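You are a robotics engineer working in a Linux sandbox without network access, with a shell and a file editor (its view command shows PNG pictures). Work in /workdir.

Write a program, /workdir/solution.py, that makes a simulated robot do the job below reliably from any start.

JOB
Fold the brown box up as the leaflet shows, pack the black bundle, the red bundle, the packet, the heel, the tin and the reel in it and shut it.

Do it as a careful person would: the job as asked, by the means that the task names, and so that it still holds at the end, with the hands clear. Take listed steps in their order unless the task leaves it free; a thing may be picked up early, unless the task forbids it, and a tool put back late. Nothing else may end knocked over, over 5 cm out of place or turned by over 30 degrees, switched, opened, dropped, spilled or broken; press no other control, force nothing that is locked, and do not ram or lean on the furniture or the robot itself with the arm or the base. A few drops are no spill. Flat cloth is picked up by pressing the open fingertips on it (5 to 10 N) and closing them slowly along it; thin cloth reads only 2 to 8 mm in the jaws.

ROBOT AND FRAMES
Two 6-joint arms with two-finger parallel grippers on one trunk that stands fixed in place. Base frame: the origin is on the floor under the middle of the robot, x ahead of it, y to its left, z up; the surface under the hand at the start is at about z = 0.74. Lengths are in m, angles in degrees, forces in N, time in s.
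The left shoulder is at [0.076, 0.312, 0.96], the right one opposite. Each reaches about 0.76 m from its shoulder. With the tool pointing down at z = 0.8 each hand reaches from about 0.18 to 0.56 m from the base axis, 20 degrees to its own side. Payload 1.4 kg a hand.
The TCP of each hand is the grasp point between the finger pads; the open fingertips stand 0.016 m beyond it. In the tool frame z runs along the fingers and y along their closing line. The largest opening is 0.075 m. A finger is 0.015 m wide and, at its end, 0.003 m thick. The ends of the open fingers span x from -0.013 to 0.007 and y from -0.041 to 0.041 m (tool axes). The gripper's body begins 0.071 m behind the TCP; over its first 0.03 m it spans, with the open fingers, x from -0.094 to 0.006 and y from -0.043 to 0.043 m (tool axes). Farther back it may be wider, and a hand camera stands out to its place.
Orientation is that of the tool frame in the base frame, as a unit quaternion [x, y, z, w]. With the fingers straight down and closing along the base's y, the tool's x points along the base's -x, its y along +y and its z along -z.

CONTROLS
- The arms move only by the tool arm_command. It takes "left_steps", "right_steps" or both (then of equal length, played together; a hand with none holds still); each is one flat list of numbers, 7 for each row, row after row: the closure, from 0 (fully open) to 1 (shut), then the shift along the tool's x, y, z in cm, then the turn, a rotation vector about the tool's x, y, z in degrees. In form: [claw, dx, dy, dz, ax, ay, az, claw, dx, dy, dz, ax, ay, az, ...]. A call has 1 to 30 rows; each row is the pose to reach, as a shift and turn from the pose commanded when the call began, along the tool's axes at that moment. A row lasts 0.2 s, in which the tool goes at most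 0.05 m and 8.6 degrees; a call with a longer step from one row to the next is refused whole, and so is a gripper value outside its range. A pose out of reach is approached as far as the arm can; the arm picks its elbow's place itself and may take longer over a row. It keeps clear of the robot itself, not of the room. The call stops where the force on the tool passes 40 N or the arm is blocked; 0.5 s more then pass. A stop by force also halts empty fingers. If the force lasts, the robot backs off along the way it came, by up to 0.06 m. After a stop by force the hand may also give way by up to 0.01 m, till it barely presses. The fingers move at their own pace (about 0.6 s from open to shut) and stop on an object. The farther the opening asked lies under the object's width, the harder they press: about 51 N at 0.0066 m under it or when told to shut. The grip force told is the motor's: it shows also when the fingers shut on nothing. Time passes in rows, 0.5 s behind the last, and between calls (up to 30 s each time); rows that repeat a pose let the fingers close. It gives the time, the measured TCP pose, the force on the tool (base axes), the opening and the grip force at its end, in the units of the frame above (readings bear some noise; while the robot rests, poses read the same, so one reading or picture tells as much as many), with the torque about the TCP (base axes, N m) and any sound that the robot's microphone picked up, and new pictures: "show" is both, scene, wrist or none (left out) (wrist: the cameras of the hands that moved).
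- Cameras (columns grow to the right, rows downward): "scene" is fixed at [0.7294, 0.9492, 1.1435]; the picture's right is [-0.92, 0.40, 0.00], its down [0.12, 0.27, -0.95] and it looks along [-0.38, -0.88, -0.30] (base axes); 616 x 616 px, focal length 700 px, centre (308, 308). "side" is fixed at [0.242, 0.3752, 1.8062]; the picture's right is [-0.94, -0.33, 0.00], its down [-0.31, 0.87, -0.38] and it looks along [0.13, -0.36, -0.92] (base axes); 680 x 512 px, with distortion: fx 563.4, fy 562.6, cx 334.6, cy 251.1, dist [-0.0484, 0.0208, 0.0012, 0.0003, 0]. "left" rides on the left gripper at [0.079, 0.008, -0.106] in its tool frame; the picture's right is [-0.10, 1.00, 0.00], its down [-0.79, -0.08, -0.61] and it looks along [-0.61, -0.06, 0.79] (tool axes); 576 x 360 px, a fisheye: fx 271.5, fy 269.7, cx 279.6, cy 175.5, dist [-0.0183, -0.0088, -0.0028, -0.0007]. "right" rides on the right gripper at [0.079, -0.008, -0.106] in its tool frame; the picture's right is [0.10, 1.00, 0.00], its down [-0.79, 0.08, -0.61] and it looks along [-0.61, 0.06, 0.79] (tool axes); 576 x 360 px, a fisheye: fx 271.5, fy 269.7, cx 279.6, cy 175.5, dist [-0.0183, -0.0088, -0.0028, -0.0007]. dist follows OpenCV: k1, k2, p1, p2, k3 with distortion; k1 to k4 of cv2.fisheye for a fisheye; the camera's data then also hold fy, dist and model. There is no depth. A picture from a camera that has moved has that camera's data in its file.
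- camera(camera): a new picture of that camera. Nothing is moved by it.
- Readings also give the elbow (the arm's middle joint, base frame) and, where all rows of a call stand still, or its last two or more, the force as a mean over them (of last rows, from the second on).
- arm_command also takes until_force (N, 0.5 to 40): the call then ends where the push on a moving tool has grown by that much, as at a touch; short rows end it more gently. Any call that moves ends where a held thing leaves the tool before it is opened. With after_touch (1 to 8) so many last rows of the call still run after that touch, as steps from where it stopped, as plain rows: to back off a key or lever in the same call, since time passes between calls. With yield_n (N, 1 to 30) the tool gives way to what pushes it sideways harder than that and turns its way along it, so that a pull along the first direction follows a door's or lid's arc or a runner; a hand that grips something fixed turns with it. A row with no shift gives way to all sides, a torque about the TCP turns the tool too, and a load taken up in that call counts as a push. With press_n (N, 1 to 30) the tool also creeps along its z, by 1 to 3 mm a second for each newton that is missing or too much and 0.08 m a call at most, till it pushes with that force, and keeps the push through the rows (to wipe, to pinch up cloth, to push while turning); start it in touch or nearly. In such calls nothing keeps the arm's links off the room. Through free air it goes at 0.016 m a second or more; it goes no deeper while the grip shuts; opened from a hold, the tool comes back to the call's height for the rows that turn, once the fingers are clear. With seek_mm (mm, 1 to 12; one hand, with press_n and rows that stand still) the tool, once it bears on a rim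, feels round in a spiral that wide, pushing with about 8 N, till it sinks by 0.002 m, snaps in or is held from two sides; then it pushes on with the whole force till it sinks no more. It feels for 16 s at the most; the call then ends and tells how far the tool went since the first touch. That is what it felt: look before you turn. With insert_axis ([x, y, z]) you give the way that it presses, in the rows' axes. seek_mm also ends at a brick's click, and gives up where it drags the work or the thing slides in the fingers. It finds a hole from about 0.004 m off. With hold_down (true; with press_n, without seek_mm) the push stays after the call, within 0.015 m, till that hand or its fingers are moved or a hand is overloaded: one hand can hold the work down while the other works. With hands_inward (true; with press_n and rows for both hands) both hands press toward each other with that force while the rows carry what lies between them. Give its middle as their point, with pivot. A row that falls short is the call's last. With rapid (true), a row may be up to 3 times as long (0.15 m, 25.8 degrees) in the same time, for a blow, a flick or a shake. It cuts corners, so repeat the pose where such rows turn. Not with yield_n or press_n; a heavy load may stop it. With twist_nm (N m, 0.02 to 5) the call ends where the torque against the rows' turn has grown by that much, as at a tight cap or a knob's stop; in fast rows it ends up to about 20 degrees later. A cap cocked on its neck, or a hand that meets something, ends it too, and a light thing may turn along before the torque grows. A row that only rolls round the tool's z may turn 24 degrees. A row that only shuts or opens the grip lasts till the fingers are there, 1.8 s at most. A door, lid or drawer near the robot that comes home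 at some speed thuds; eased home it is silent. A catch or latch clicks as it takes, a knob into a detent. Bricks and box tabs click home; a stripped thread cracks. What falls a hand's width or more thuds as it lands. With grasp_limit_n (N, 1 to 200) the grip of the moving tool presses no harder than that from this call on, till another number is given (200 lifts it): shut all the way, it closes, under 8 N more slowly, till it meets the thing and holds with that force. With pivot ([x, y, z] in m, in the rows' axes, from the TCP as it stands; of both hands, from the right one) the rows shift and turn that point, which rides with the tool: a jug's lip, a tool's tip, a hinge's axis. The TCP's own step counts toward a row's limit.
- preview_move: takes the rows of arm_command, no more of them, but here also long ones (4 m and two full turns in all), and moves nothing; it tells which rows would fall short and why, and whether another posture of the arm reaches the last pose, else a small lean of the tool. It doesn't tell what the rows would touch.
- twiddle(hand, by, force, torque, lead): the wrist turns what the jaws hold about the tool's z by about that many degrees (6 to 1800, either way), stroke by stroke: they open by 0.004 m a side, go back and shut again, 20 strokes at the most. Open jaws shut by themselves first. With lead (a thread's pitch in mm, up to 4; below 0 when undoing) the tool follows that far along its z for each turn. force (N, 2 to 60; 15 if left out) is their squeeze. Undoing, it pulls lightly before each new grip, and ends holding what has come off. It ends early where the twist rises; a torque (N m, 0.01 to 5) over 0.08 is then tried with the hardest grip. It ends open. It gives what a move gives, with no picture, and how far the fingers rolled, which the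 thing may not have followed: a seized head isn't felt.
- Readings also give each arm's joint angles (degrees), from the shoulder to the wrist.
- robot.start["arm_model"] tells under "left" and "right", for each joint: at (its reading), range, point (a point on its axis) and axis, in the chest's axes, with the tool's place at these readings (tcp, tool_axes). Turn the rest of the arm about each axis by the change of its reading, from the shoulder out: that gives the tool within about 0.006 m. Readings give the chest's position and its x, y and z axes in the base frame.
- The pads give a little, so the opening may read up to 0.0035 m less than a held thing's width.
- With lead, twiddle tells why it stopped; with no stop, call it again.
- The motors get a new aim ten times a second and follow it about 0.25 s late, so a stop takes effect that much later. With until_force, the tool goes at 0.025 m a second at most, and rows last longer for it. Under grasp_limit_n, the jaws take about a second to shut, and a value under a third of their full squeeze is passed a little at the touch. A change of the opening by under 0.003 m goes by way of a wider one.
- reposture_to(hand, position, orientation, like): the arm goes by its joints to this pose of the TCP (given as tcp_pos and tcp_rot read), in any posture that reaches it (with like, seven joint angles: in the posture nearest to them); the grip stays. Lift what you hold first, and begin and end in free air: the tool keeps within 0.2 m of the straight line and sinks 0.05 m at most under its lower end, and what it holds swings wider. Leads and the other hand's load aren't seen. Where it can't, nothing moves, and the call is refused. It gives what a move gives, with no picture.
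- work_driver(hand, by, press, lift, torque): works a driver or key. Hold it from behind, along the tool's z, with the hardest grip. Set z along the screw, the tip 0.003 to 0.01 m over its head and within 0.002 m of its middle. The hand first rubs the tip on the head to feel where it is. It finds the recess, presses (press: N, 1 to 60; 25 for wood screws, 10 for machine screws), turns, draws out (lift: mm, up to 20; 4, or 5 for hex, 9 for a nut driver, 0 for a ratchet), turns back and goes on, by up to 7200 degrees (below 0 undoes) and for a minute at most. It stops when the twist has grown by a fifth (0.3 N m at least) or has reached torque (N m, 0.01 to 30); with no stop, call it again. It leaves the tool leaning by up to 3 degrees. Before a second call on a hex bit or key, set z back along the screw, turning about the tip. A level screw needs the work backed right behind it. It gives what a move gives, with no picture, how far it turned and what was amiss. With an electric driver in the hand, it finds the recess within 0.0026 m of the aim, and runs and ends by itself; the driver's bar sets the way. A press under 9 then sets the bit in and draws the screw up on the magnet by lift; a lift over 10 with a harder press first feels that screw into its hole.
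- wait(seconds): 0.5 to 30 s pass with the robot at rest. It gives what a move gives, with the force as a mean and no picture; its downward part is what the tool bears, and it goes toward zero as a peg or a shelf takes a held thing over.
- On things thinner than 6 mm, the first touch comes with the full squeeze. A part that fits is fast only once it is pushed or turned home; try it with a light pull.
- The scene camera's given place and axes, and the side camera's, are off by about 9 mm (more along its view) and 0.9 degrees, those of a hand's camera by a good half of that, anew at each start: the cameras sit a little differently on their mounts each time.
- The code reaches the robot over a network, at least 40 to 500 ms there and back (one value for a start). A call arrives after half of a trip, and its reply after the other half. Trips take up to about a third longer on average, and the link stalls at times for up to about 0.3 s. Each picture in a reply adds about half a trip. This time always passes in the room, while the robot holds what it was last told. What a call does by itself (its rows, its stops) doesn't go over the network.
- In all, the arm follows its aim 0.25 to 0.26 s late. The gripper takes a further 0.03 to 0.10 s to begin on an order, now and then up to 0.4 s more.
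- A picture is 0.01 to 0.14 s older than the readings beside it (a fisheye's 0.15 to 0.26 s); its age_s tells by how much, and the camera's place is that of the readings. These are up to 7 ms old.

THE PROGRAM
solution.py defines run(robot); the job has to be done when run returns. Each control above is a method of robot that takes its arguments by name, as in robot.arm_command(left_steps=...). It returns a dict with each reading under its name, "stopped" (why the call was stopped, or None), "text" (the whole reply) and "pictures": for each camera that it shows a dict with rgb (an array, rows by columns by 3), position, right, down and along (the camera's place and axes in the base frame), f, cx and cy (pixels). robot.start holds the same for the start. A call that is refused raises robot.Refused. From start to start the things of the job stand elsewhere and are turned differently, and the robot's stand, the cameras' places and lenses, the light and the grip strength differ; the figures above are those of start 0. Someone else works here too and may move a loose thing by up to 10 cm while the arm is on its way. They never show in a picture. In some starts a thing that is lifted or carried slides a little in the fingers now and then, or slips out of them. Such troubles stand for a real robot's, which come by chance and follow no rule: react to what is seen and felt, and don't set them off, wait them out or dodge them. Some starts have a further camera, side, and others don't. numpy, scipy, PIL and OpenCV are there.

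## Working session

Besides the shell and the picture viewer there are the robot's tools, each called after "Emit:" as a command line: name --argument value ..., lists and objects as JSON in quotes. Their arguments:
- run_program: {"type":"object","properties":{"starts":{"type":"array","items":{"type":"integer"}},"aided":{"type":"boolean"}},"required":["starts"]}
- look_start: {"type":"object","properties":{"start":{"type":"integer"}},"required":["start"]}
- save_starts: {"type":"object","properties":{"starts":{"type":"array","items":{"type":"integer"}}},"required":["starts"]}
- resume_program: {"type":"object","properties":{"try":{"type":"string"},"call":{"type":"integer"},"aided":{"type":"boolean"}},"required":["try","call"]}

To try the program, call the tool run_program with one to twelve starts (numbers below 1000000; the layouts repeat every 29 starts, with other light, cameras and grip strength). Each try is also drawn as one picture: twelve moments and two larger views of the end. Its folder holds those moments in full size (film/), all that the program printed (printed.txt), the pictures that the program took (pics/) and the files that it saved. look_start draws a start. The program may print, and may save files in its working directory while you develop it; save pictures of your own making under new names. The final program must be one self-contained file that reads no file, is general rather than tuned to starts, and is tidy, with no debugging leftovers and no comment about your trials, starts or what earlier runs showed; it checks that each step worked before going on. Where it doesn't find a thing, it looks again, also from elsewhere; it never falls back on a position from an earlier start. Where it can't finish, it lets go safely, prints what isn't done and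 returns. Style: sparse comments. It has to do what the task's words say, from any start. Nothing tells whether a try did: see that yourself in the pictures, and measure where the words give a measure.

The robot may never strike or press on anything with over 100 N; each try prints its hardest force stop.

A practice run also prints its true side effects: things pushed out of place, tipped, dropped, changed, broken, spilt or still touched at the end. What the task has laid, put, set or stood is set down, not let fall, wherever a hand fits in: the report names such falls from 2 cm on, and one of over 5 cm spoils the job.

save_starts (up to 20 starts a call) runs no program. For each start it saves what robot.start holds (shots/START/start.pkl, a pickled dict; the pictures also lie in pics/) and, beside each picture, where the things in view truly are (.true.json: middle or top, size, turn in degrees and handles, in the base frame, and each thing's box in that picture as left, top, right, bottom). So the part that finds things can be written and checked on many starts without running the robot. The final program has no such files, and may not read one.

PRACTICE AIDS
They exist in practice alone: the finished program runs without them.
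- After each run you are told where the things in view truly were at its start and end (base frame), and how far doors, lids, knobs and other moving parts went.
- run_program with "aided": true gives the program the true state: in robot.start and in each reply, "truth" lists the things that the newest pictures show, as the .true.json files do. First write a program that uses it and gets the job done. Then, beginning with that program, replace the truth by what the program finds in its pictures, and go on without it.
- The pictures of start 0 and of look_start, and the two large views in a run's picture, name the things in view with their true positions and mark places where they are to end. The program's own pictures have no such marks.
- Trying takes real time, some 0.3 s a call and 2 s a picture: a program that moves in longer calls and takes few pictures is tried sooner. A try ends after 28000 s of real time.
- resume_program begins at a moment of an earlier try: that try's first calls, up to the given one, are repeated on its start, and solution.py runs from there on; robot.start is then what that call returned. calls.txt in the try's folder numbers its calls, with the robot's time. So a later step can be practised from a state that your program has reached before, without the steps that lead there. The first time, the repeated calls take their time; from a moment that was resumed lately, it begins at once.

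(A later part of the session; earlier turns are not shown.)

Emit:
run_program --starts '[0,2,7,11,14,23]' --aided true

```text
start 0: the program crashed; ended at 170 s after 92 calls; force stops 0; side effects: fb box is still touched; picture: runs/074_start0/film.png
truly, at the start (base frame, m): brown box middle [0.304, 0.002, 0.741], turned -93.0 degrees; black bundle middle [0.366, 0.256, 0.75], turned 17.0 degrees; brown box inside top [0.306, 0.002, 0.743], turned -93.0 degrees; red bundle middle [0.257, -0.262, 0.75], turned -96.0 degrees; packet middle [0.507, 0.242, 0.751], turned 58.0 degrees; heel middle [0.569, -0.205, 0.751], turned -49.0 degrees; tin middle [0.361, -0.246, 0.75], turned -85.0 degrees; reel middle [0.651, 0.275, 0.755], turned 37.0 degrees; brown box right side middle [0.298, -0.129, 0.741], turned to 0.0 degrees (shut 90.0, open 0.0); brown box right front ear middle [0.193, -0.124, 0.741], turned to -0.0 degrees (shut 90.0, open 0.0); brown box right back ear middle [0.401, -0.134, 0.741], turned to 0.0 degrees (shut 90.0, open 0.0); brown box front wall middle [0.201, 0.007, 0.741], turned to -0.0 degrees (shut 90.0, open 0.0); brown box back wall middle [0.408, -0.003, 0.741], turned to -0.0 degrees (shut 90.0, open 0.0); brown box wall top middle [0.173, 0.008, 0.741], turned to -0.0 degrees (shut 90.0, open 0.0); brown box right lid wing middle [0.504, -0.129, 0.741], turned to 0.0 degrees (shut 90.0, open 0.0); brown box inner wall middle [0.145, 0.009, 0.741], turned to -0.0 degrees (shut 90.0, open 0.0)
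truly, at the end (base frame, m): brown box middle [0.304, 0.002, 0.741], turned -93.0 degrees; black bundle middle [0.366, 0.253, 0.75], turned 91.0 degrees; brown box inside top [0.306, 0.002, 0.743], turned -93.0 degrees; red bundle middle [0.257, -0.262, 0.75], turned -96.0 degrees; packet middle [0.507, 0.242, 0.751], turned 58.0 degrees; heel middle [0.569, -0.205, 0.751], turned -49.0 degrees; tin middle [0.361, -0.246, 0.75], turned -85.0 degrees; reel middle [0.651, 0.275, 0.755], turned 37.0 degrees; brown box right side middle [0.298, -0.129, 0.741], turned to 0.0 degrees (shut 90.0, open 0.0); brown box left side middle [0.31, 0.133, 0.741], turned to 0.0 degrees (shut 90.0, open 0.0); brown box right front ear middle [0.193, -0.124, 0.742], turned to 0.0 degrees (shut 90.0, open 0.0); brown box left front ear middle [0.206, 0.137, 0.742], turned to 0.0 degrees (shut 90.0, open 0.0); brown box left back ear middle [0.414, 0.128, 0.741], turned to 0.0 degrees (shut 90.0, open 0.0); brown box right back ear middle [0.401, -0.134, 0.741], turned to 0.0 degrees (shut 90.0, open 0.0); brown box front wall middle [0.201, 0.007, 0.741], turned to 0.0 degrees (shut 90.0, open 0.0); brown box back wall middle [0.408, -0.003, 0.741], turned to 0.0 degrees (shut 90.0, open 0.0)
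truly, parts that move: brown box right side turns from 90 (shut) to 0 (open) degrees: 0 at the start, 0 to 0 on the way, 0 at the end; brown box right front ear turns from 90 (shut) to 0 (open) degrees: -0 at the start, -0 to -0 on the way, 0 at the end; brown box right back ear turns from 90 (shut) to 0 (open) degrees: 0 at the start, 0 to 0 on the way, 0 at the end; brown box front wall turns from 90 (shut) to 0 (open) degrees: -0 at the start, -0 to -0 on the way, 0 at the end; brown box back wall turns from 90 (shut) to 0 (open) degrees: -0 at the start, -0 to -0 on the way, 0 at the end; brown box wall top turns from 90 (shut) to 0 (open) degrees: -0 at the start, -0 to -0 on the way, -0 at the end; brown box right lid wing turns from 90 (shut) to 0 (open) degrees: 0 at the start, 0 to 0 on the way, 0 at the end; brown box inner wall turns from 90 (shut) to 0 (open) degrees: -0 at the start, -0 to -0 on the way, -0 at the end
#74 look calibrate lr n160 s0.85 box err [0, 0, 0] 0 
#80 pick left black bundle g32.2/74.9 (304,2) y-3 t0 
#84 bring black bundle g41.7/74.9 (304,2) y-3 t0 
#87 look prepare lr n158 s0.85 box err [1, 1, 0] 0 
#91 look slide_blank lr n94 s0.94 box err [-1, -1, 0] -0 
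   STOP 92 ['left', 'right'] right hand out of reach, approached as far as the arm can: row 8 (row 8: the arm would meet the robot's body; short by 0.016 m and 4.0 degrees)
#92 !! slide_blank right hand out of reach, approached as far as the arm can: row 8 (row 8: the arm would meet the robot's body; short by 0.016 m and 4.0 degrees) (304,2) y-3 t0 
calls 92 pics 45 real 224 cpu 37 start 01:57:54
Traceback (most recent call last):
  File "solution.py", line 1713, in run
    j.prepare();print('home',j.home[:2,3],'middle',j.middle,'edge',j.edge,{n:T is not None and apply(inv(j.home),T[:3,3])[:2].round().tolist() for n,T in j.places.items()});save(j,'a')
    ~~~~~~~~~^^
  File "solution.py", line 1627, in prepare
    self.slide_blank()
    ~~~~~~~~~~~~~~~~^^
  File "solution.py", line 1691, in wrapped
    try: r = _f(self, *a, **k)
             ~~^^^^^^^^^^^^^^^
  File "solution.py", line 1600, in slide_blank
    self.rig.move(**{h: [Step(at(h, self.box, 25), pace=12), Step(at(h, self.box, 1), pace=6),
    ~~~~~~~~~~~~~^^^^^^^^^^^^^^^^^^^^^^^^^^^^^^^^^^^^^^^^^^^^^^^^^^^^^^^^^^^^^^^^^^^^^^^^^^^^^
  File "solution.py", line 461, in move
    self.send(rows[i:i + 30], squeeze)
    ~~~~~~~~~^^^^^^^^^^^^^^^^^^^^^^^^^
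  File "solution.py", line 1653, in _send2
    try: _send(self, rows, *a)
         ~~~~~^^^^^^^^^^^^^^^^
  File "solution.py", line 487, in send
    raise Stopped(str(reply["stopped"] or short[0]))
<run_path>.Stopped: right hand out of reach, approached as far as the arm can: row 8 (row 8: the arm would meet the robot's body; short by 0.016 m and 4.0 degrees)

start 2: the program crashed; ended at 270 s after 148 calls; force stops 0; side effects: none; picture: runs/074_start2/film.png
truly, at the start (base frame, m): brown box middle [0.409, 0.034, 0.741], turned -59.0 degrees; black bundle middle [0.325, 0.266, 0.75], turned -65.0 degrees; brown box inside top [0.41, 0.035, 0.743], turned -59.0 degrees; red bundle middle [0.308, -0.223, 0.75], turned -178.0 degrees; packet middle [0.697, 0.256, 0.751], turned -81.0 degrees; heel middle [0.626, -0.196, 0.751], turned 1.0 degrees; tin middle [0.503, -0.239, 0.75], turned -160.0 degrees; reel middle [0.445, 0.285, 0.755], turned 174.0 degrees; brown box left back ear middle [0.431, 0.2, 0.741], turned to 0.0 degrees (shut 90.0, open 0.0); brown box left side middle [0.342, 0.147, 0.741], turned to 0.0 degrees (shut 90.0, open 0.0); brown box left lid wing middle [0.524, 0.243, 0.741], turned to 0.0 degrees (shut 90.0, open 0.0); brown box left front ear middle [0.252, 0.094, 0.741], turned to -0.0 degrees (shut 90.0, open 0.0); brown box back wall middle [0.498, 0.087, 0.741], turned to -0.0 degrees (shut 90.0, open 0.0); yellow duster middle [0.373, -0.576, 0.74]; brown box lid middle [0.583, 0.137, 0.741], turned to 0.0 degrees (shut 90.0, open 0.0); brown box front wall middle [0.32, -0.018, 0.741], turned to -0.0 degrees (shut 90.0, open 0.0)
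truly, at the end (base frame, m): brown box middle [0.409, 0.034, 0.741], turned -59.0 degrees; black bundle middle [0.325, 0.266, 0.75], turned -65.0 degrees; brown box inside top [0.41, 0.035, 0.743], turned -59.0 degrees; red bundle middle [0.308, -0.223, 0.75], turned -178.0 degrees; packet middle [0.697, 0.256, 0.751], turned -81.0 degrees; heel middle [0.626, -0.196, 0.751], turned 1.0 degrees; tin middle [0.503, -0.239, 0.75], turned -160.0 degrees; reel middle [0.445, 0.285, 0.755], turned 174.0 degrees; brown box left back ear middle [0.431, 0.2, 0.741], turned to 0.0 degrees (shut 90.0, open 0.0); brown box left lid wing middle [0.524, 0.243, 0.741], turned to 0.0 degrees (shut 90.0, open 0.0); brown box left side middle [0.342, 0.147, 0.741], turned to 0.0 degrees (shut 90.0, open 0.0); brown box back wall middle [0.498, 0.087, 0.741], turned to -0.0 degrees (shut 90.0, open 0.0); brown box lid middle [0.583, 0.137, 0.741], turned to 0.0 degrees (shut 90.0, open 0.0); brown box lid flap middle [0.664, 0.185, 0.741], turned to 0.0 degrees (shut 90.0, open 0.0); brown box left front ear middle [0.252, 0.094, 0.741], turned to -0.0 degrees (shut 90.0, open 0.0); brown box right front ear middle [0.385, -0.132, 0.741], turned to -0.0 degrees (shut 90.0, open 0.0)
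truly, parts that move: brown box left back ear turns from 90 (shut) to 0 (open) degrees: 0 at the start, 0 to 0 on the way, 0 at the end; brown box left side turns from 90 (shut) to 0 (open) degrees: 0 at the start, 0 to 0 on the way, 0 at the end; brown box left lid wing turns from 90 (shut) to 0 (open) degrees: 0 at the start, 0 to 0 on the way, 0 at the end; brown box left front ear turns from 90 (shut) to 0 (open) degrees: -0 at the start, -0 to -0 on the way, -0 at the end; brown box back wall turns from 90 (shut) to 0 (open) degrees: -0 at the start, -0 to -0 on the way, -0 at the end; brown box lid turns from 90 (shut) to 0 (open) degrees: 0 at the start, 0 to 0 on the way, 0 at the end; brown box front wall turns from 90 (shut) to 0 (open) degrees: -0 at the start, -0 to -0 on the way, -0 at the end; brown box right front ear turns from 90 (shut) to 0 (open) degrees: -0 at the start, -0 to -0 on the way, -0 at the end
#74 look calibrate lr n178 s0.98 box err [0, 0, 0] 0 
#76 pick left reel g61.0/74.7 (409,34) y31 t0 
#88 pick left reel g61.0/74.7 (409,34) y31 t0 
#100 pick left reel g61.0/74.7 (409,34) y31 t0 
#112 pick left reel g61.1/74.7 (409,34) y31 t0 
#124 pick left reel g60.8/74.7 (409,34) y31 t0 
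#136 pick left reel g61.2/74.7 (409,34) y31 t0 
#148 pick left reel g60.9/74.7 (409,34) y31 t0 
#148 !! bring the reel could not be moved (409,34) y31 t0 
calls 148 pics 83 real 357 cpu 41 start 01:57:47
Traceback (most recent call last):
  File "solution.py", line 1713, in run
    j.prepare();print('home',j.home[:2,3],'middle',j.middle,'edge',j.edge,{n:T is not None and apply(inv(j.home),T[:3,3])[:2].round().tolist() for n,T in j.places.items()});save(j,'a')
    ~~~~~~~~~^^
  File "solution.py", line 1620, in prepare
    self.bring(name, lambda hand: spot, 45)
    ~~~~~~~~~~^^^^^^^^^^^^^^^^^^^^^^^^^^^^^
  File "solution.py", line 1691, in wrapped
    try: r = _f(self, *a, **k)
             ~~^^^^^^^^^^^^^^^
  File "solution.py", line 1546, in bring
    raise Failed(f"the {name} could not be moved")
<run_path>.Failed: the reel could not be moved

start 7: the program crashed; ended at 243 s after 170 calls; force stops 0; side effects: none; picture: runs/074_start7/film.png
truly, at the start (base frame, m): brown box middle [0.41, -0.048, 0.741], turned -116.0 degrees; black bundle middle [0.661, 0.072, 0.75], turned -74.0 degrees; brown box inside top [0.412, -0.049, 0.743], turned -116.0 degrees; red bundle middle [0.295, -0.308, 0.75], turned -157.0 degrees; packet middle [0.394, 0.188, 0.751], turned -21.0 degrees; heel middle [0.389, -0.306, 0.751], turned -108.0 degrees; tin middle [0.665, -0.325, 0.75], turned 37.0 degrees; reel middle [0.206, 0.162, 0.755], turned -60.0 degrees; brown box inner wall middle [0.267, 0.02, 0.741], turned to -0.0 degrees (shut 90.0, open 0.0); brown box right side middle [0.353, -0.167, 0.741], turned to 0.0 degrees (shut 90.0, open 0.0); brown box wall top middle [0.291, 0.008, 0.741], turned to -0.0 degrees (shut 90.0, open 0.0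); brown box front wall middle [0.316, -0.004, 0.741], turned to -0.0 degrees (shut 90.0, open 0.0); brown box right back ear middle [0.447, -0.211, 0.741], turned to 0.0 degrees (shut 90.0, open 0.0); brown box right front ear middle [0.259, -0.121, 0.741], turned to -0.0 degrees (shut 90.0, open 0.0); brown box left front ear middle [0.372, 0.115, 0.741], turned to -0.0 degrees (shut 90.0, open 0.0); brown box left side middle [0.467, 0.07, 0.741], turned to 0.0 degrees (shut 90.0, open 0.0)
truly, at the end (base frame, m): brown box middle [0.41, -0.048, 0.741], turned -116.0 degrees; black bundle middle [0.661, 0.072, 0.75], turned -74.0 degrees; brown box inside top [0.412, -0.049, 0.743], turned -116.0 degrees; red bundle middle [0.295, -0.308, 0.75], turned -157.0 degrees; packet middle [0.394, 0.188, 0.751], turned -21.0 degrees; heel middle [0.389, -0.306, 0.751], turned -108.0 degrees; tin middle [0.665, -0.325, 0.75], turned 37.0 degrees; reel middle [0.206, 0.162, 0.755], turned -60.0 degrees; brown box right side middle [0.353, -0.167, 0.741], turned to 0.0 degrees (shut 90.0, open 0.0); brown box right back ear middle [0.447, -0.211, 0.741], turned to 0.0 degrees (shut 90.0, open 0.0); brown box left front ear middle [0.372, 0.115, 0.741], turned to -0.0 degrees (shut 90.0, open 0.0); brown box right front ear middle [0.259, -0.121, 0.741], turned to -0.0 degrees (shut 90.0, open 0.0); brown box right lid wing middle [0.543, -0.246, 0.741], turned to 0.0 degrees (shut 90.0, open 0.0); brown box back wall middle [0.504, -0.093, 0.741], turned to -0.0 degrees (shut 90.0, open 0.0); brown box left side middle [0.467, 0.07, 0.741], turned to 0.0 degrees (shut 90.0, open 0.0); brown box inner wall middle [0.267, 0.02, 0.741], turned to -0.0 degrees (shut 90.0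, open 0.0)
truly, parts that move: brown box inner wall turns from 90 (shut) to 0 (open) degrees: -0 at the start, -0 to -0 on the way, -0 at the end; brown box right side turns from 90 (shut) to 0 (open) degrees: 0 at the start, 0 to 0 on the way, 0 at the end; brown box wall top turns from 90 (shut) to 0 (open) degrees: -0 at the start, -0 to -0 on the way, -0 at the end; brown box front wall turns from 90 (shut) to 0 (open) degrees: -0 at the start, -0 to -0 on the way, -0 at the end; brown box right back ear turns from 90 (shut) to 0 (open) degrees: 0 at the start, 0 to 0 on the way, 0 at the end; brown box right front ear turns from 90 (shut) to 0 (open) degrees: -0 at the start, -0 to -0 on the way, -0 at the end; brown box left front ear turns from 90 (shut) to 0 (open) degrees: -0 at the start, -0 to -0 on the way, -0 at the end; brown box left side turns from 90 (shut) to 0 (open) degrees: 0 at the start, 0 to 0 on the way, 0 at the end
reach, approached as far as the arm can: row 12 (row 12: the arm would meet the robot's body; short by 0.007 m and 0.0 degrees) (410,-48) y-26 t0 
   STOP 120 ['left'] left hand out of reach, approached as far as the arm can: row 12 (row 12: the arm would meet the robot's body; short by 0.014 m and 0.0 degrees)
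#120 !! pick left hand out of reach, approached as far as the arm can: row 12 (row 12: the arm would meet the robot's body; short by 0.014 m and 0.0 degrees) (410,-48) y-26 t0 
   STOP 135 ['left'] left hand out of reach, approached as far as the arm can: row 12 (row 12: the arm would meet the robot's body; short by 0.012 m and 0.0 degrees)
#135 !! pick left hand out of reach, approached as far as the arm can: row 12 (row 12: the arm would meet the robot's body; short by 0.012 m and 0.0 degrees) (410,-48) y-26 t0 
   STOP 150 ['left'] left hand out of reach, approached as far as the arm can: row 12 (row 12: the arm would meet the robot's body; short by 0.012 m and 0.0 degrees)
#150 !! pick left hand out of reach, approached as far as the arm can: row 12 (row 12: the arm would meet the robot's body; short by 0.012 m and 0.0 degrees) (410,-48) y-26 t0 
   STOP 165 ['left'] left hand out of reach, approached as far as the arm can: row 12 (row 12: the arm would meet the robot's body; short by 0.013 m and 0.0 degrees)
#165 !! pick left hand out of reach, approached as far as the arm can: row 12 (row 12: the arm would meet the robot's body; short by 0.013 m and 0.0 degrees) (410,-48) y-26 t0 
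#170 !! bring the reel could not be moved (410,-48) y-26 t0 
calls 170 pics 76 real 339 cpu 39 start 01:57:55
Traceback (most recent call last):
  File "solution.py", line 1713, in run
    j.prepare();print('home',j.home[:2,3],'middle',j.middle,'edge',j.edge,{n:T is not None and apply(inv(j.home),T[:3,3])[:2].round().tolist() for n,T in j.places.items()});save(j,'a')
    ~~~~~~~~~^^
  File "solution.py", line 1620, in prepare
    self.bring(name, lambda hand: spot, 45)
    ~~~~~~~~~~^^^^^^^^^^^^^^^^^^^^^^^^^^^^^
  File "solution.py", line 1691, in wrapped
    try: r = _f(self, *a, **k)
             ~~^^^^^^^^^^^^^^^
  File "solution.py", line 1546, in bring
    raise Failed(f"the {name} could not be moved")
<run_path>.Failed: the reel could not be moved

start 11: the program crashed; ended at 368 s after 209 calls; force stops 0; side effects: none; picture: runs/074_start11/film.png
truly, at the start (base frame, m): brown box middle [0.445, -0.01, 0.741], turned -90.0 degrees; black bundle middle [0.456, 0.185, 0.75], turned -95.0 degrees; brown box inside top [0.446, -0.01, 0.743], turned -90.0 degrees; red bundle middle [0.347, -0.236, 0.75], turned -147.0 degrees; packet middle [0.728, 0.161, 0.751], turned -18.0 degrees; heel middle [0.566, -0.228, 0.751], turned -13.0 degrees; tin middle [0.74, -0.229, 0.75], turned 52.0 degrees; reel middle [0.549, 0.257, 0.755], turned -16.0 degrees; yellow duster middle [0.423, -0.627, 0.74]; brown box right front ear middle [0.339, -0.14, 0.741], turned to -0.0 degrees (shut 90.0, open 0.0); brown box left front ear middle [0.34, 0.122, 0.741], turned to -0.0 degrees (shut 90.0, open 0.0)
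truly, at the end (base frame, m): brown box middle [0.374, -0.022, 0.741], turned -91.0 degrees; black bundle middle [0.478, 0.191, 0.75], turned -91.0 degrees; brown box inside top [0.376, -0.022, 0.743], turned -91.0 degrees; red bundle middle [0.365, -0.237, 0.75], turned -92.0 degrees; packet middle [0.728, 0.161, 0.751], turned -18.0 degrees; heel middle [0.566, -0.228, 0.751], turned -13.0 degrees; tin middle [0.74, -0.229, 0.75], turned 52.0 degrees; reel middle [0.549, 0.257, 0.755], turned -16.0 degrees; brown box right side middle [0.371, -0.153, 0.742], turned to 0.1 degrees (shut 90.0, open 0.0); brown box right front ear middle [0.266, -0.15, 0.742], turned to 0.0 degrees (shut 90.0, open 0.0); brown box left side middle [0.377, 0.109, 0.742], turned to 0.1 degrees (shut 90.0, open 0.0); brown box left front ear middle [0.272, 0.111, 0.742], turned to 0.0 degrees (shut 90.0, open 0.0); brown box right back ear middle [0.474, -0.155, 0.742], turned to 0.0 degrees (shut 90.0, open 0.0); brown box left back ear middle [0.48, 0.107, 0.742], turned to 0.0 degrees (shut 90.0, open 0.0); brown box front wall middle [0.27, -0.02, 0.742], turned to 0.0 degrees (shut 90.0, open 0.0); brown box wall top middle [0.242, -0.019, 0.742], turned to -0.0 degrees (shut 90.0, open 0.0)
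truly, parts that move: brown box right front ear turns from 90 (shut) to 0 (open) degrees: -0 at the start, -0 to -0 on the way, 0 at the end; brown box left front ear turns from 90 (shut) to 0 (open) degrees: -0 at the start, -0 to -0 on the way, 0 at the end; brown box right side turns from 90 (shut) to 0 (open) degrees: 0 at the start, 0 to 0.1 on the way, 0.1 at the end; brown box left side turns from 90 (shut) to 0 (open) degrees: 0 at the start, 0 to 0.1 on the way, 0.1 at the end; brown box wall top turns from 90 (shut) to 0 (open) degrees: -0 at the start, -0 to -0 on the way, -0 at the end; brown box inner wall turns from 90 (shut) to 0 (open) degrees: -0 at the start, -0 to -0 on the way, -0 at the end; brown box front wall turns from 90 (shut) to 0 (open) degrees: -0 at the start, -0 to -0 on the way, 0 at the end; brown box right back ear turns from 90 (shut) to 0 (open) degrees: 0 at the start, 0 to 0 on the way, 0 at the end
#74 look calibrate lr n180 s0.99 box err [0, 0, 0] -0 
#80 pick right red bundle g74.9/32.5 (445,-10) y0 t0 
#84 bring red bundle g74.9/42.0 (445,-10) y0 t0 
#91 pick left black bundle g32.5/75.0 (445,-10) y0 t0 
#95 bring black bundle g42.5/75.0 (445,-10) y0 t0 
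#98 look prepare lr n179 s0.99 box err [0, 0, 0] 0 
#102 look slide_blank lr n90 s0.95 box err [0, -1, 0] -0 
#105 slide_blank  g0.2/0.1 (392,-19) y-1 t0 
#116 look prepare lr n182 s1.00 box err [0, -1, 0] 1 
#122 pick right red bundle g74.9/32.1 (392,-19) y-1 t0 
#126 bring red bundle g74.9/41.9 (392,-19) y-1 t0 
#129 look prepare lr n182 s1.00 box err [0, -1, 0] 0 
#133 look slide_blank lr n90 s0.94 box err [-1, -3, 0] 1 
#136 slide_blank  g0.0/0.0 (380,-21) y-1 t0 
#147 look prepare lr n184 s1.00 box err [-4, -1, 0] 0 
#153 pick right red bundle g74.8/32.0 (380,-21) y-1 t0 
#157 bring red bundle g74.8/41.6 (380,-21) y-1 t0 
#160 look prepare lr n183 s1.00 box err [-1, -1, 0] -0 
#164 look slide_blank lr n90 s0.94 box err [-1, -2, 0] 0 
#167 slide_blank  g0.0/0.0 (375,-21) y-1 t0 
#178 look prepare lr n183 s1.00 box err [-2, -2, 0] -0 
#184 pick right red bundle g75.0/32.2 (375,-21) y-1 t0 
#188 bring red bundle g75.0/41.9 (375,-21) y-1 t0 
#191 look prepare lr n184 s1.00 box err [0, -1, 0] -0 
#195 look slide_blank lr n90 s0.94 box err [-1, -2, 0] 0 
#198 slide_blank  g0.0/0.3 (374,-22) y-1 t0 
#209 look prepare lr n181 s1.00 box err [-2, -1, 0] -0 
calls 209 pics 93 real 443 cpu 63 start 01:58:35
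Traceback (most recent call last):
  File "solution.py", line 1713, in run
    j.prepare();print('home',j.home[:2,3],'middle',j.middle,'edge',j.edge,{n:T is not None and apply(inv(j.home),T[:3,3])[:2].round().tolist() for n,T in j.places.items()});save(j,'a')
    ~~~~~~~~~^^
  File "solution.py", line 1630, in prepare
    raise Failed("the blank could not be put in place")
<run_path>.Failed: the blank could not be put in place

start 14: the program crashed; ended at 370 s after 177 calls; force stops 0; side effects: none; picture: runs/074_start14/film.png
truly, at the start (base frame, m): brown box middle [0.372, -0.05, 0.741], turned -87.0 degrees; black bundle middle [0.31, 0.175, 0.75], turned 49.0 degrees; brown box inside top [0.373, -0.049, 0.743], turned -87.0 degrees; red bundle middle [0.593, -0.351, 0.75], turned 178.0 degrees; packet middle [0.531, 0.132, 0.751], turned 16.0 degrees; heel middle [0.513, -0.257, 0.751], turned 14.0 degrees; tin middle [0.375, -0.325, 0.75], turned 39.0 degrees; reel middle [0.673, 0.118, 0.755], turned 134.0 degrees; yellow duster middle [0.323, -0.677, 0.74]; brown box right front ear middle [0.275, -0.187, 0.741], turned to -0.0 degrees (shut 90.0, open 0.0); brown box right side middle [0.38, -0.18, 0.741], turned to 0.0 degrees (shut 90.0, open 0.0); brown box left front ear middle [0.259, 0.075, 0.741], turned to -0.0 degrees (shut 90.0, open 0.0); brown box left side middle [0.364, 0.081, 0.741], turned to 0.0 degrees (shut 90.0, open 0.0); grey heel lift middle [0.592, 0.63, 0.744], turned -94.0 degrees
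truly, at the end (base frame, m): brown box middle [0.369, -0.03, 0.742], turned -86.0 degrees; black bundle middle [0.305, 0.186, 0.75], turned 21.0 degrees; brown box inside top [0.371, -0.03, 0.743], turned -86.0 degrees; red bundle middle [0.593, -0.351, 0.75], turned 178.0 degrees; packet middle [0.507, 0.178, 0.751], turned 1.0 degrees; heel middle [0.513, -0.257, 0.751], turned 14.0 degrees; tin middle [0.375, -0.325, 0.75], turned 39.0 degrees; reel middle [0.673, 0.118, 0.755], turned 134.0 degrees; brown box right side middle [0.378, -0.161, 0.742], turned to 0.1 degrees (shut 90.0, open 0.0); brown box right front ear middle [0.273, -0.168, 0.742], turned to 0.0 degrees (shut 90.0, open 0.0); brown box left side middle [0.36, 0.101, 0.742], turned to 0.0 degrees (shut 90.0, open 0.0); brown box right back ear middle [0.481, -0.154, 0.742], turned to 0.1 degrees (shut 90.0, open 0.0); brown box left front ear middle [0.255, 0.094, 0.742], turned to 0.0 degrees (shut 90.0, open 0.0); brown box left back ear middle [0.463, 0.108, 0.742], turned to 0.1 degrees (shut 90.0, open 0.0); brown box front wall middle [0.265, -0.037, 0.742], turned to 0.0 degrees (shut 90.0, open 0.0); brown box wall top middle [0.238, -0.039, 0.742], turned to -0.0 degrees (shut 90.0, open 0.0)
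truly, parts that move: brown box right front ear turns from 90 (shut) to 0 (open) degrees: -0 at the start, -0 to -0 on the way, 0 at the end; brown box right side turns from 90 (shut) to 0 (open) degrees: 0 at the start, 0 to 0.1 on the way, 0.1 at the end; brown box left front ear turns from 90 (shut) to 0 (open) degrees: -0 at the start, -0 to -0 on the way, 0 at the end; brown box left side turns from 90 (shut) to 0 (open) degrees: 0 at the start, 0 to 0 on the way, 0 at the end; brown box front wall turns from 90 (shut) to 0 (open) degrees: -0 at the start, -0 to -0 on the way, 0 at the end; brown box wall top turns from 90 (shut) to 0 (open) degrees: -0 at the start, -0 to -0 on the way, -0 at the end; brown box right back ear turns from 90 (shut) to 0 (open) degrees: 0 at the start, 0 to 0.1 on the way, 0.1 at the end; brown box inner wall turns from 90 (shut) to 0 (open) degrees: -0 at the start, -0 to -0 on the way, -0 at the end
#74 look calibrate lr n172 s0.98 box err [0, 0, 0] -0 
#80 drag_nearer left packet g0.3/75.0 (372,-50) y3 t0 
#88 pick left packet g39.8/75.0 (372,-50) y3 t0 
#92 bring packet g49.4/75.0 (372,-50) y3 t0 
#98 pick left black bundle g32.8/75.0 (372,-50) y3 t0 
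#102 bring black bundle g43.2/75.0 (372,-50) y3 t0 
#105 look prepare lr n177 s1.00 box err [-1, 0, 0] -0 
#109 look slide_blank lr n89 s0.95 box err [-3, -2, 0] -0 
#112 slide_blank  g0.0/0.0 (369,-34) y4 t0 
#123 look prepare lr n175 s1.00 box err [-2, 1, 0] -1 
#127 look slide_blank lr n89 s0.94 box err [-2, -1, 0] -1 
#130 slide_blank  g0.0/0.0 (369,-31) y4 t0 
#141 look prepare lr n174 s1.00 box err [-2, 0, 0] -1 
#145 look slide_blank lr n89 s0.94 box err [-3, -2, 0] -1 
#148 slide_blank  g0.1/0.0 (369,-30) y4 t0 
#159 look prepare lr n175 s1.00 box err [-3, 0, 0] -1 
#163 look slide_blank lr n89 s0.94 box err [0, -2, 0] -1 
#166 slide_blank  g0.0/0.0 (369,-30) y4 t0 
#177 look prepare lr n174 s1.00 box err [-2, 0, 0] -1 
calls 177 pics 86 real 451 cpu 62 start 01:57:38
Traceback (most recent call last):
  File "solution.py", line 1713, in run
    j.prepare();print('home',j.home[:2,3],'middle',j.middle,'edge',j.edge,{n:T is not None and apply(inv(j.home),T[:3,3])[:2].round().tolist() for n,T in j.places.items()});save(j,'a')
    ~~~~~~~~~^^
  File "solution.py", line 1630, in prepare
    raise Failed("the blank could not be put in place")
<run_path>.Failed: the blank could not be put in place

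start 23: the program crashed; ended at 251 s after 148 calls; force stops 0; side effects: none; picture: runs/074_start23/film.png
truly, at the start (base frame, m): brown box middle [0.429, -0.105, 0.741], turned -91.0 degrees; black bundle middle [0.298, 0.128, 0.75], turned 73.0 degrees; brown box inside top [0.431, -0.105, 0.743], turned -91.0 degrees; red bundle middle [0.415, -0.344, 0.75], turned -152.0 degrees; packet middle [0.61, 0.076, 0.751], turned -44.0 degrees; heel middle [0.277, -0.389, 0.751], turned -169.0 degrees; tin middle [0.661, -0.352, 0.75], turned 41.0 degrees; reel middle [0.472, 0.095, 0.755], turned 97.0 degrees; brown box right front ear middle [0.322, -0.233, 0.741], turned to -0.0 degrees (shut 90.0, open 0.0); brown box right side middle [0.427, -0.236, 0.741], turned to 0.0 degrees (shut 90.0, open 0.0); brown box right back ear middle [0.53, -0.238, 0.741], turned to 0.0 degrees (shut 90.0, open 0.0); brown box front wall middle [0.326, -0.103, 0.741], turned to -0.0 degrees (shut 90.0, open 0.0); brown box wall top middle [0.298, -0.102, 0.741], turned to -0.0 degrees (shut 90.0, open 0.0); brown box inner wall middle [0.27, -0.101, 0.741], turned to -0.0 degrees (shut 90.0, open 0.0); brown box back wall middle [0.533, -0.107, 0.741], turned to -0.0 degrees (shut 90.0, open 0.0); brown box right lid wing middle [0.632, -0.23, 0.741], turned to 0.0 degrees (shut 90.0, open 0.0)
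truly, at the end (base frame, m): brown box middle [0.429, -0.105, 0.741], turned -91.0 degrees; black bundle middle [0.298, 0.128, 0.75], turned 73.0 degrees; brown box inside top [0.431, -0.105, 0.743], turned -91.0 degrees; red bundle middle [0.415, -0.344, 0.75], turned -152.0 degrees; packet middle [0.61, 0.076, 0.751], turned -44.0 degrees; heel middle [0.277, -0.389, 0.751], turned -169.0 degrees; tin middle [0.661, -0.352, 0.75], turned 41.0 degrees; reel middle [0.472, 0.095, 0.755], turned 97.0 degrees; brown box left side middle [0.432, 0.026, 0.741], turned to 0.0 degrees (shut 90.0, open 0.0); brown box left back ear middle [0.535, 0.024, 0.741], turned to 0.0 degrees (shut 90.0, open 0.0); brown box left front ear middle [0.327, 0.028, 0.741], turned to -0.0 degrees (shut 90.0, open 0.0); brown box left lid wing middle [0.637, 0.012, 0.741], turned to 0.0 degrees (shut 90.0, open 0.0); brown box back wall middle [0.533, -0.107, 0.741], turned to -0.0 degrees (shut 90.0, open 0.0); brown box front wall middle [0.326, -0.103, 0.741], turned to -0.0 degrees (shut 90.0, open 0.0); brown box right front ear middle [0.322, -0.233, 0.741], turned to -0.0 degrees (shut 90.0, open 0.0); brown box lid middle [0.632, -0.109, 0.741], turned to 0.0 degrees (shut 90.0, open 0.0)
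truly, parts that move: brown box right front ear turns from 90 (shut) to 0 (open) degrees: -0 at the start, -0 to -0 on the way, -0 at the end; brown box right side turns from 90 (shut) to 0 (open) degrees: 0 at the start, 0 to 0 on the way, 0 at the end; brown box right back ear turns from 90 (shut) to 0 (open) degrees: 0 at the start, 0 to 0 on the way, 0 at the end; brown box front wall turns from 90 (shut) to 0 (open) degrees: -0 at the start, -0 to -0 on the way, -0 at the end; brown box wall top turns from 90 (shut) to 0 (open) degrees: -0 at the start, -0 to -0 on the way, -0 at the end; brown box inner wall turns from 90 (shut) to 0 (open) degrees: -0 at the start, -0 to -0 on the way, -0 at the end; brown box back wall turns from 90 (shut) to 0 (open) degrees: -0 at the start, -0 to -0 on the way, -0 at the end; brown box right lid wing turns from 90 (shut) to 0 (open) degrees: 0 at the start, 0 to 0 on the way, 0 at the end
#74 look calibrate lr n158 s0.98 box err [0, 0, 0] 0 
#76 pick left reel g61.0/74.9 (429,-105) y-1 t0 
#88 pick left reel g60.9/74.9 (429,-105) y-1 t0 
#100 pick left reel g60.9/74.9 (429,-105) y-1 t0 
#112 pick left reel g61.3/74.9 (429,-105) y-1 t0 
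#124 pick left reel g60.9/74.9 (429,-105) y-1 t0 
#136 pick left reel g60.9/74.9 (429,-105) y-1 t0 
#148 pick left reel g60.8/74.9 (429,-105) y-1 t0 
#148 !! bring the reel could not be moved (429,-105) y-1 t0 
calls 148 pics 83 real 332 cpu 39 start 01:58:37
Traceback (most recent call last):
  File "solution.py", line 1713, in run
    j.prepare();print('home',j.home[:2,3],'middle',j.middle,'edge',j.edge,{n:T is not None and apply(inv(j.home),T[:3,3])[:2].round().tolist() for n,T in j.places.items()});save(j,'a')
    ~~~~~~~~~^^
  File "solution.py", line 1620, in prepare
    self.bring(name, lambda hand: spot, 45)
    ~~~~~~~~~~^^^^^^^^^^^^^^^^^^^^^^^^^^^^^
  File "solution.py", line 1691, in wrapped
    try: r = _f(self, *a, **k)
             ~~^^^^^^^^^^^^^^^
  File "solution.py", line 1546, in bring
    raise Failed(f"the {name} could not be moved")
<run_path>.Failed: the reel could not be moved
```

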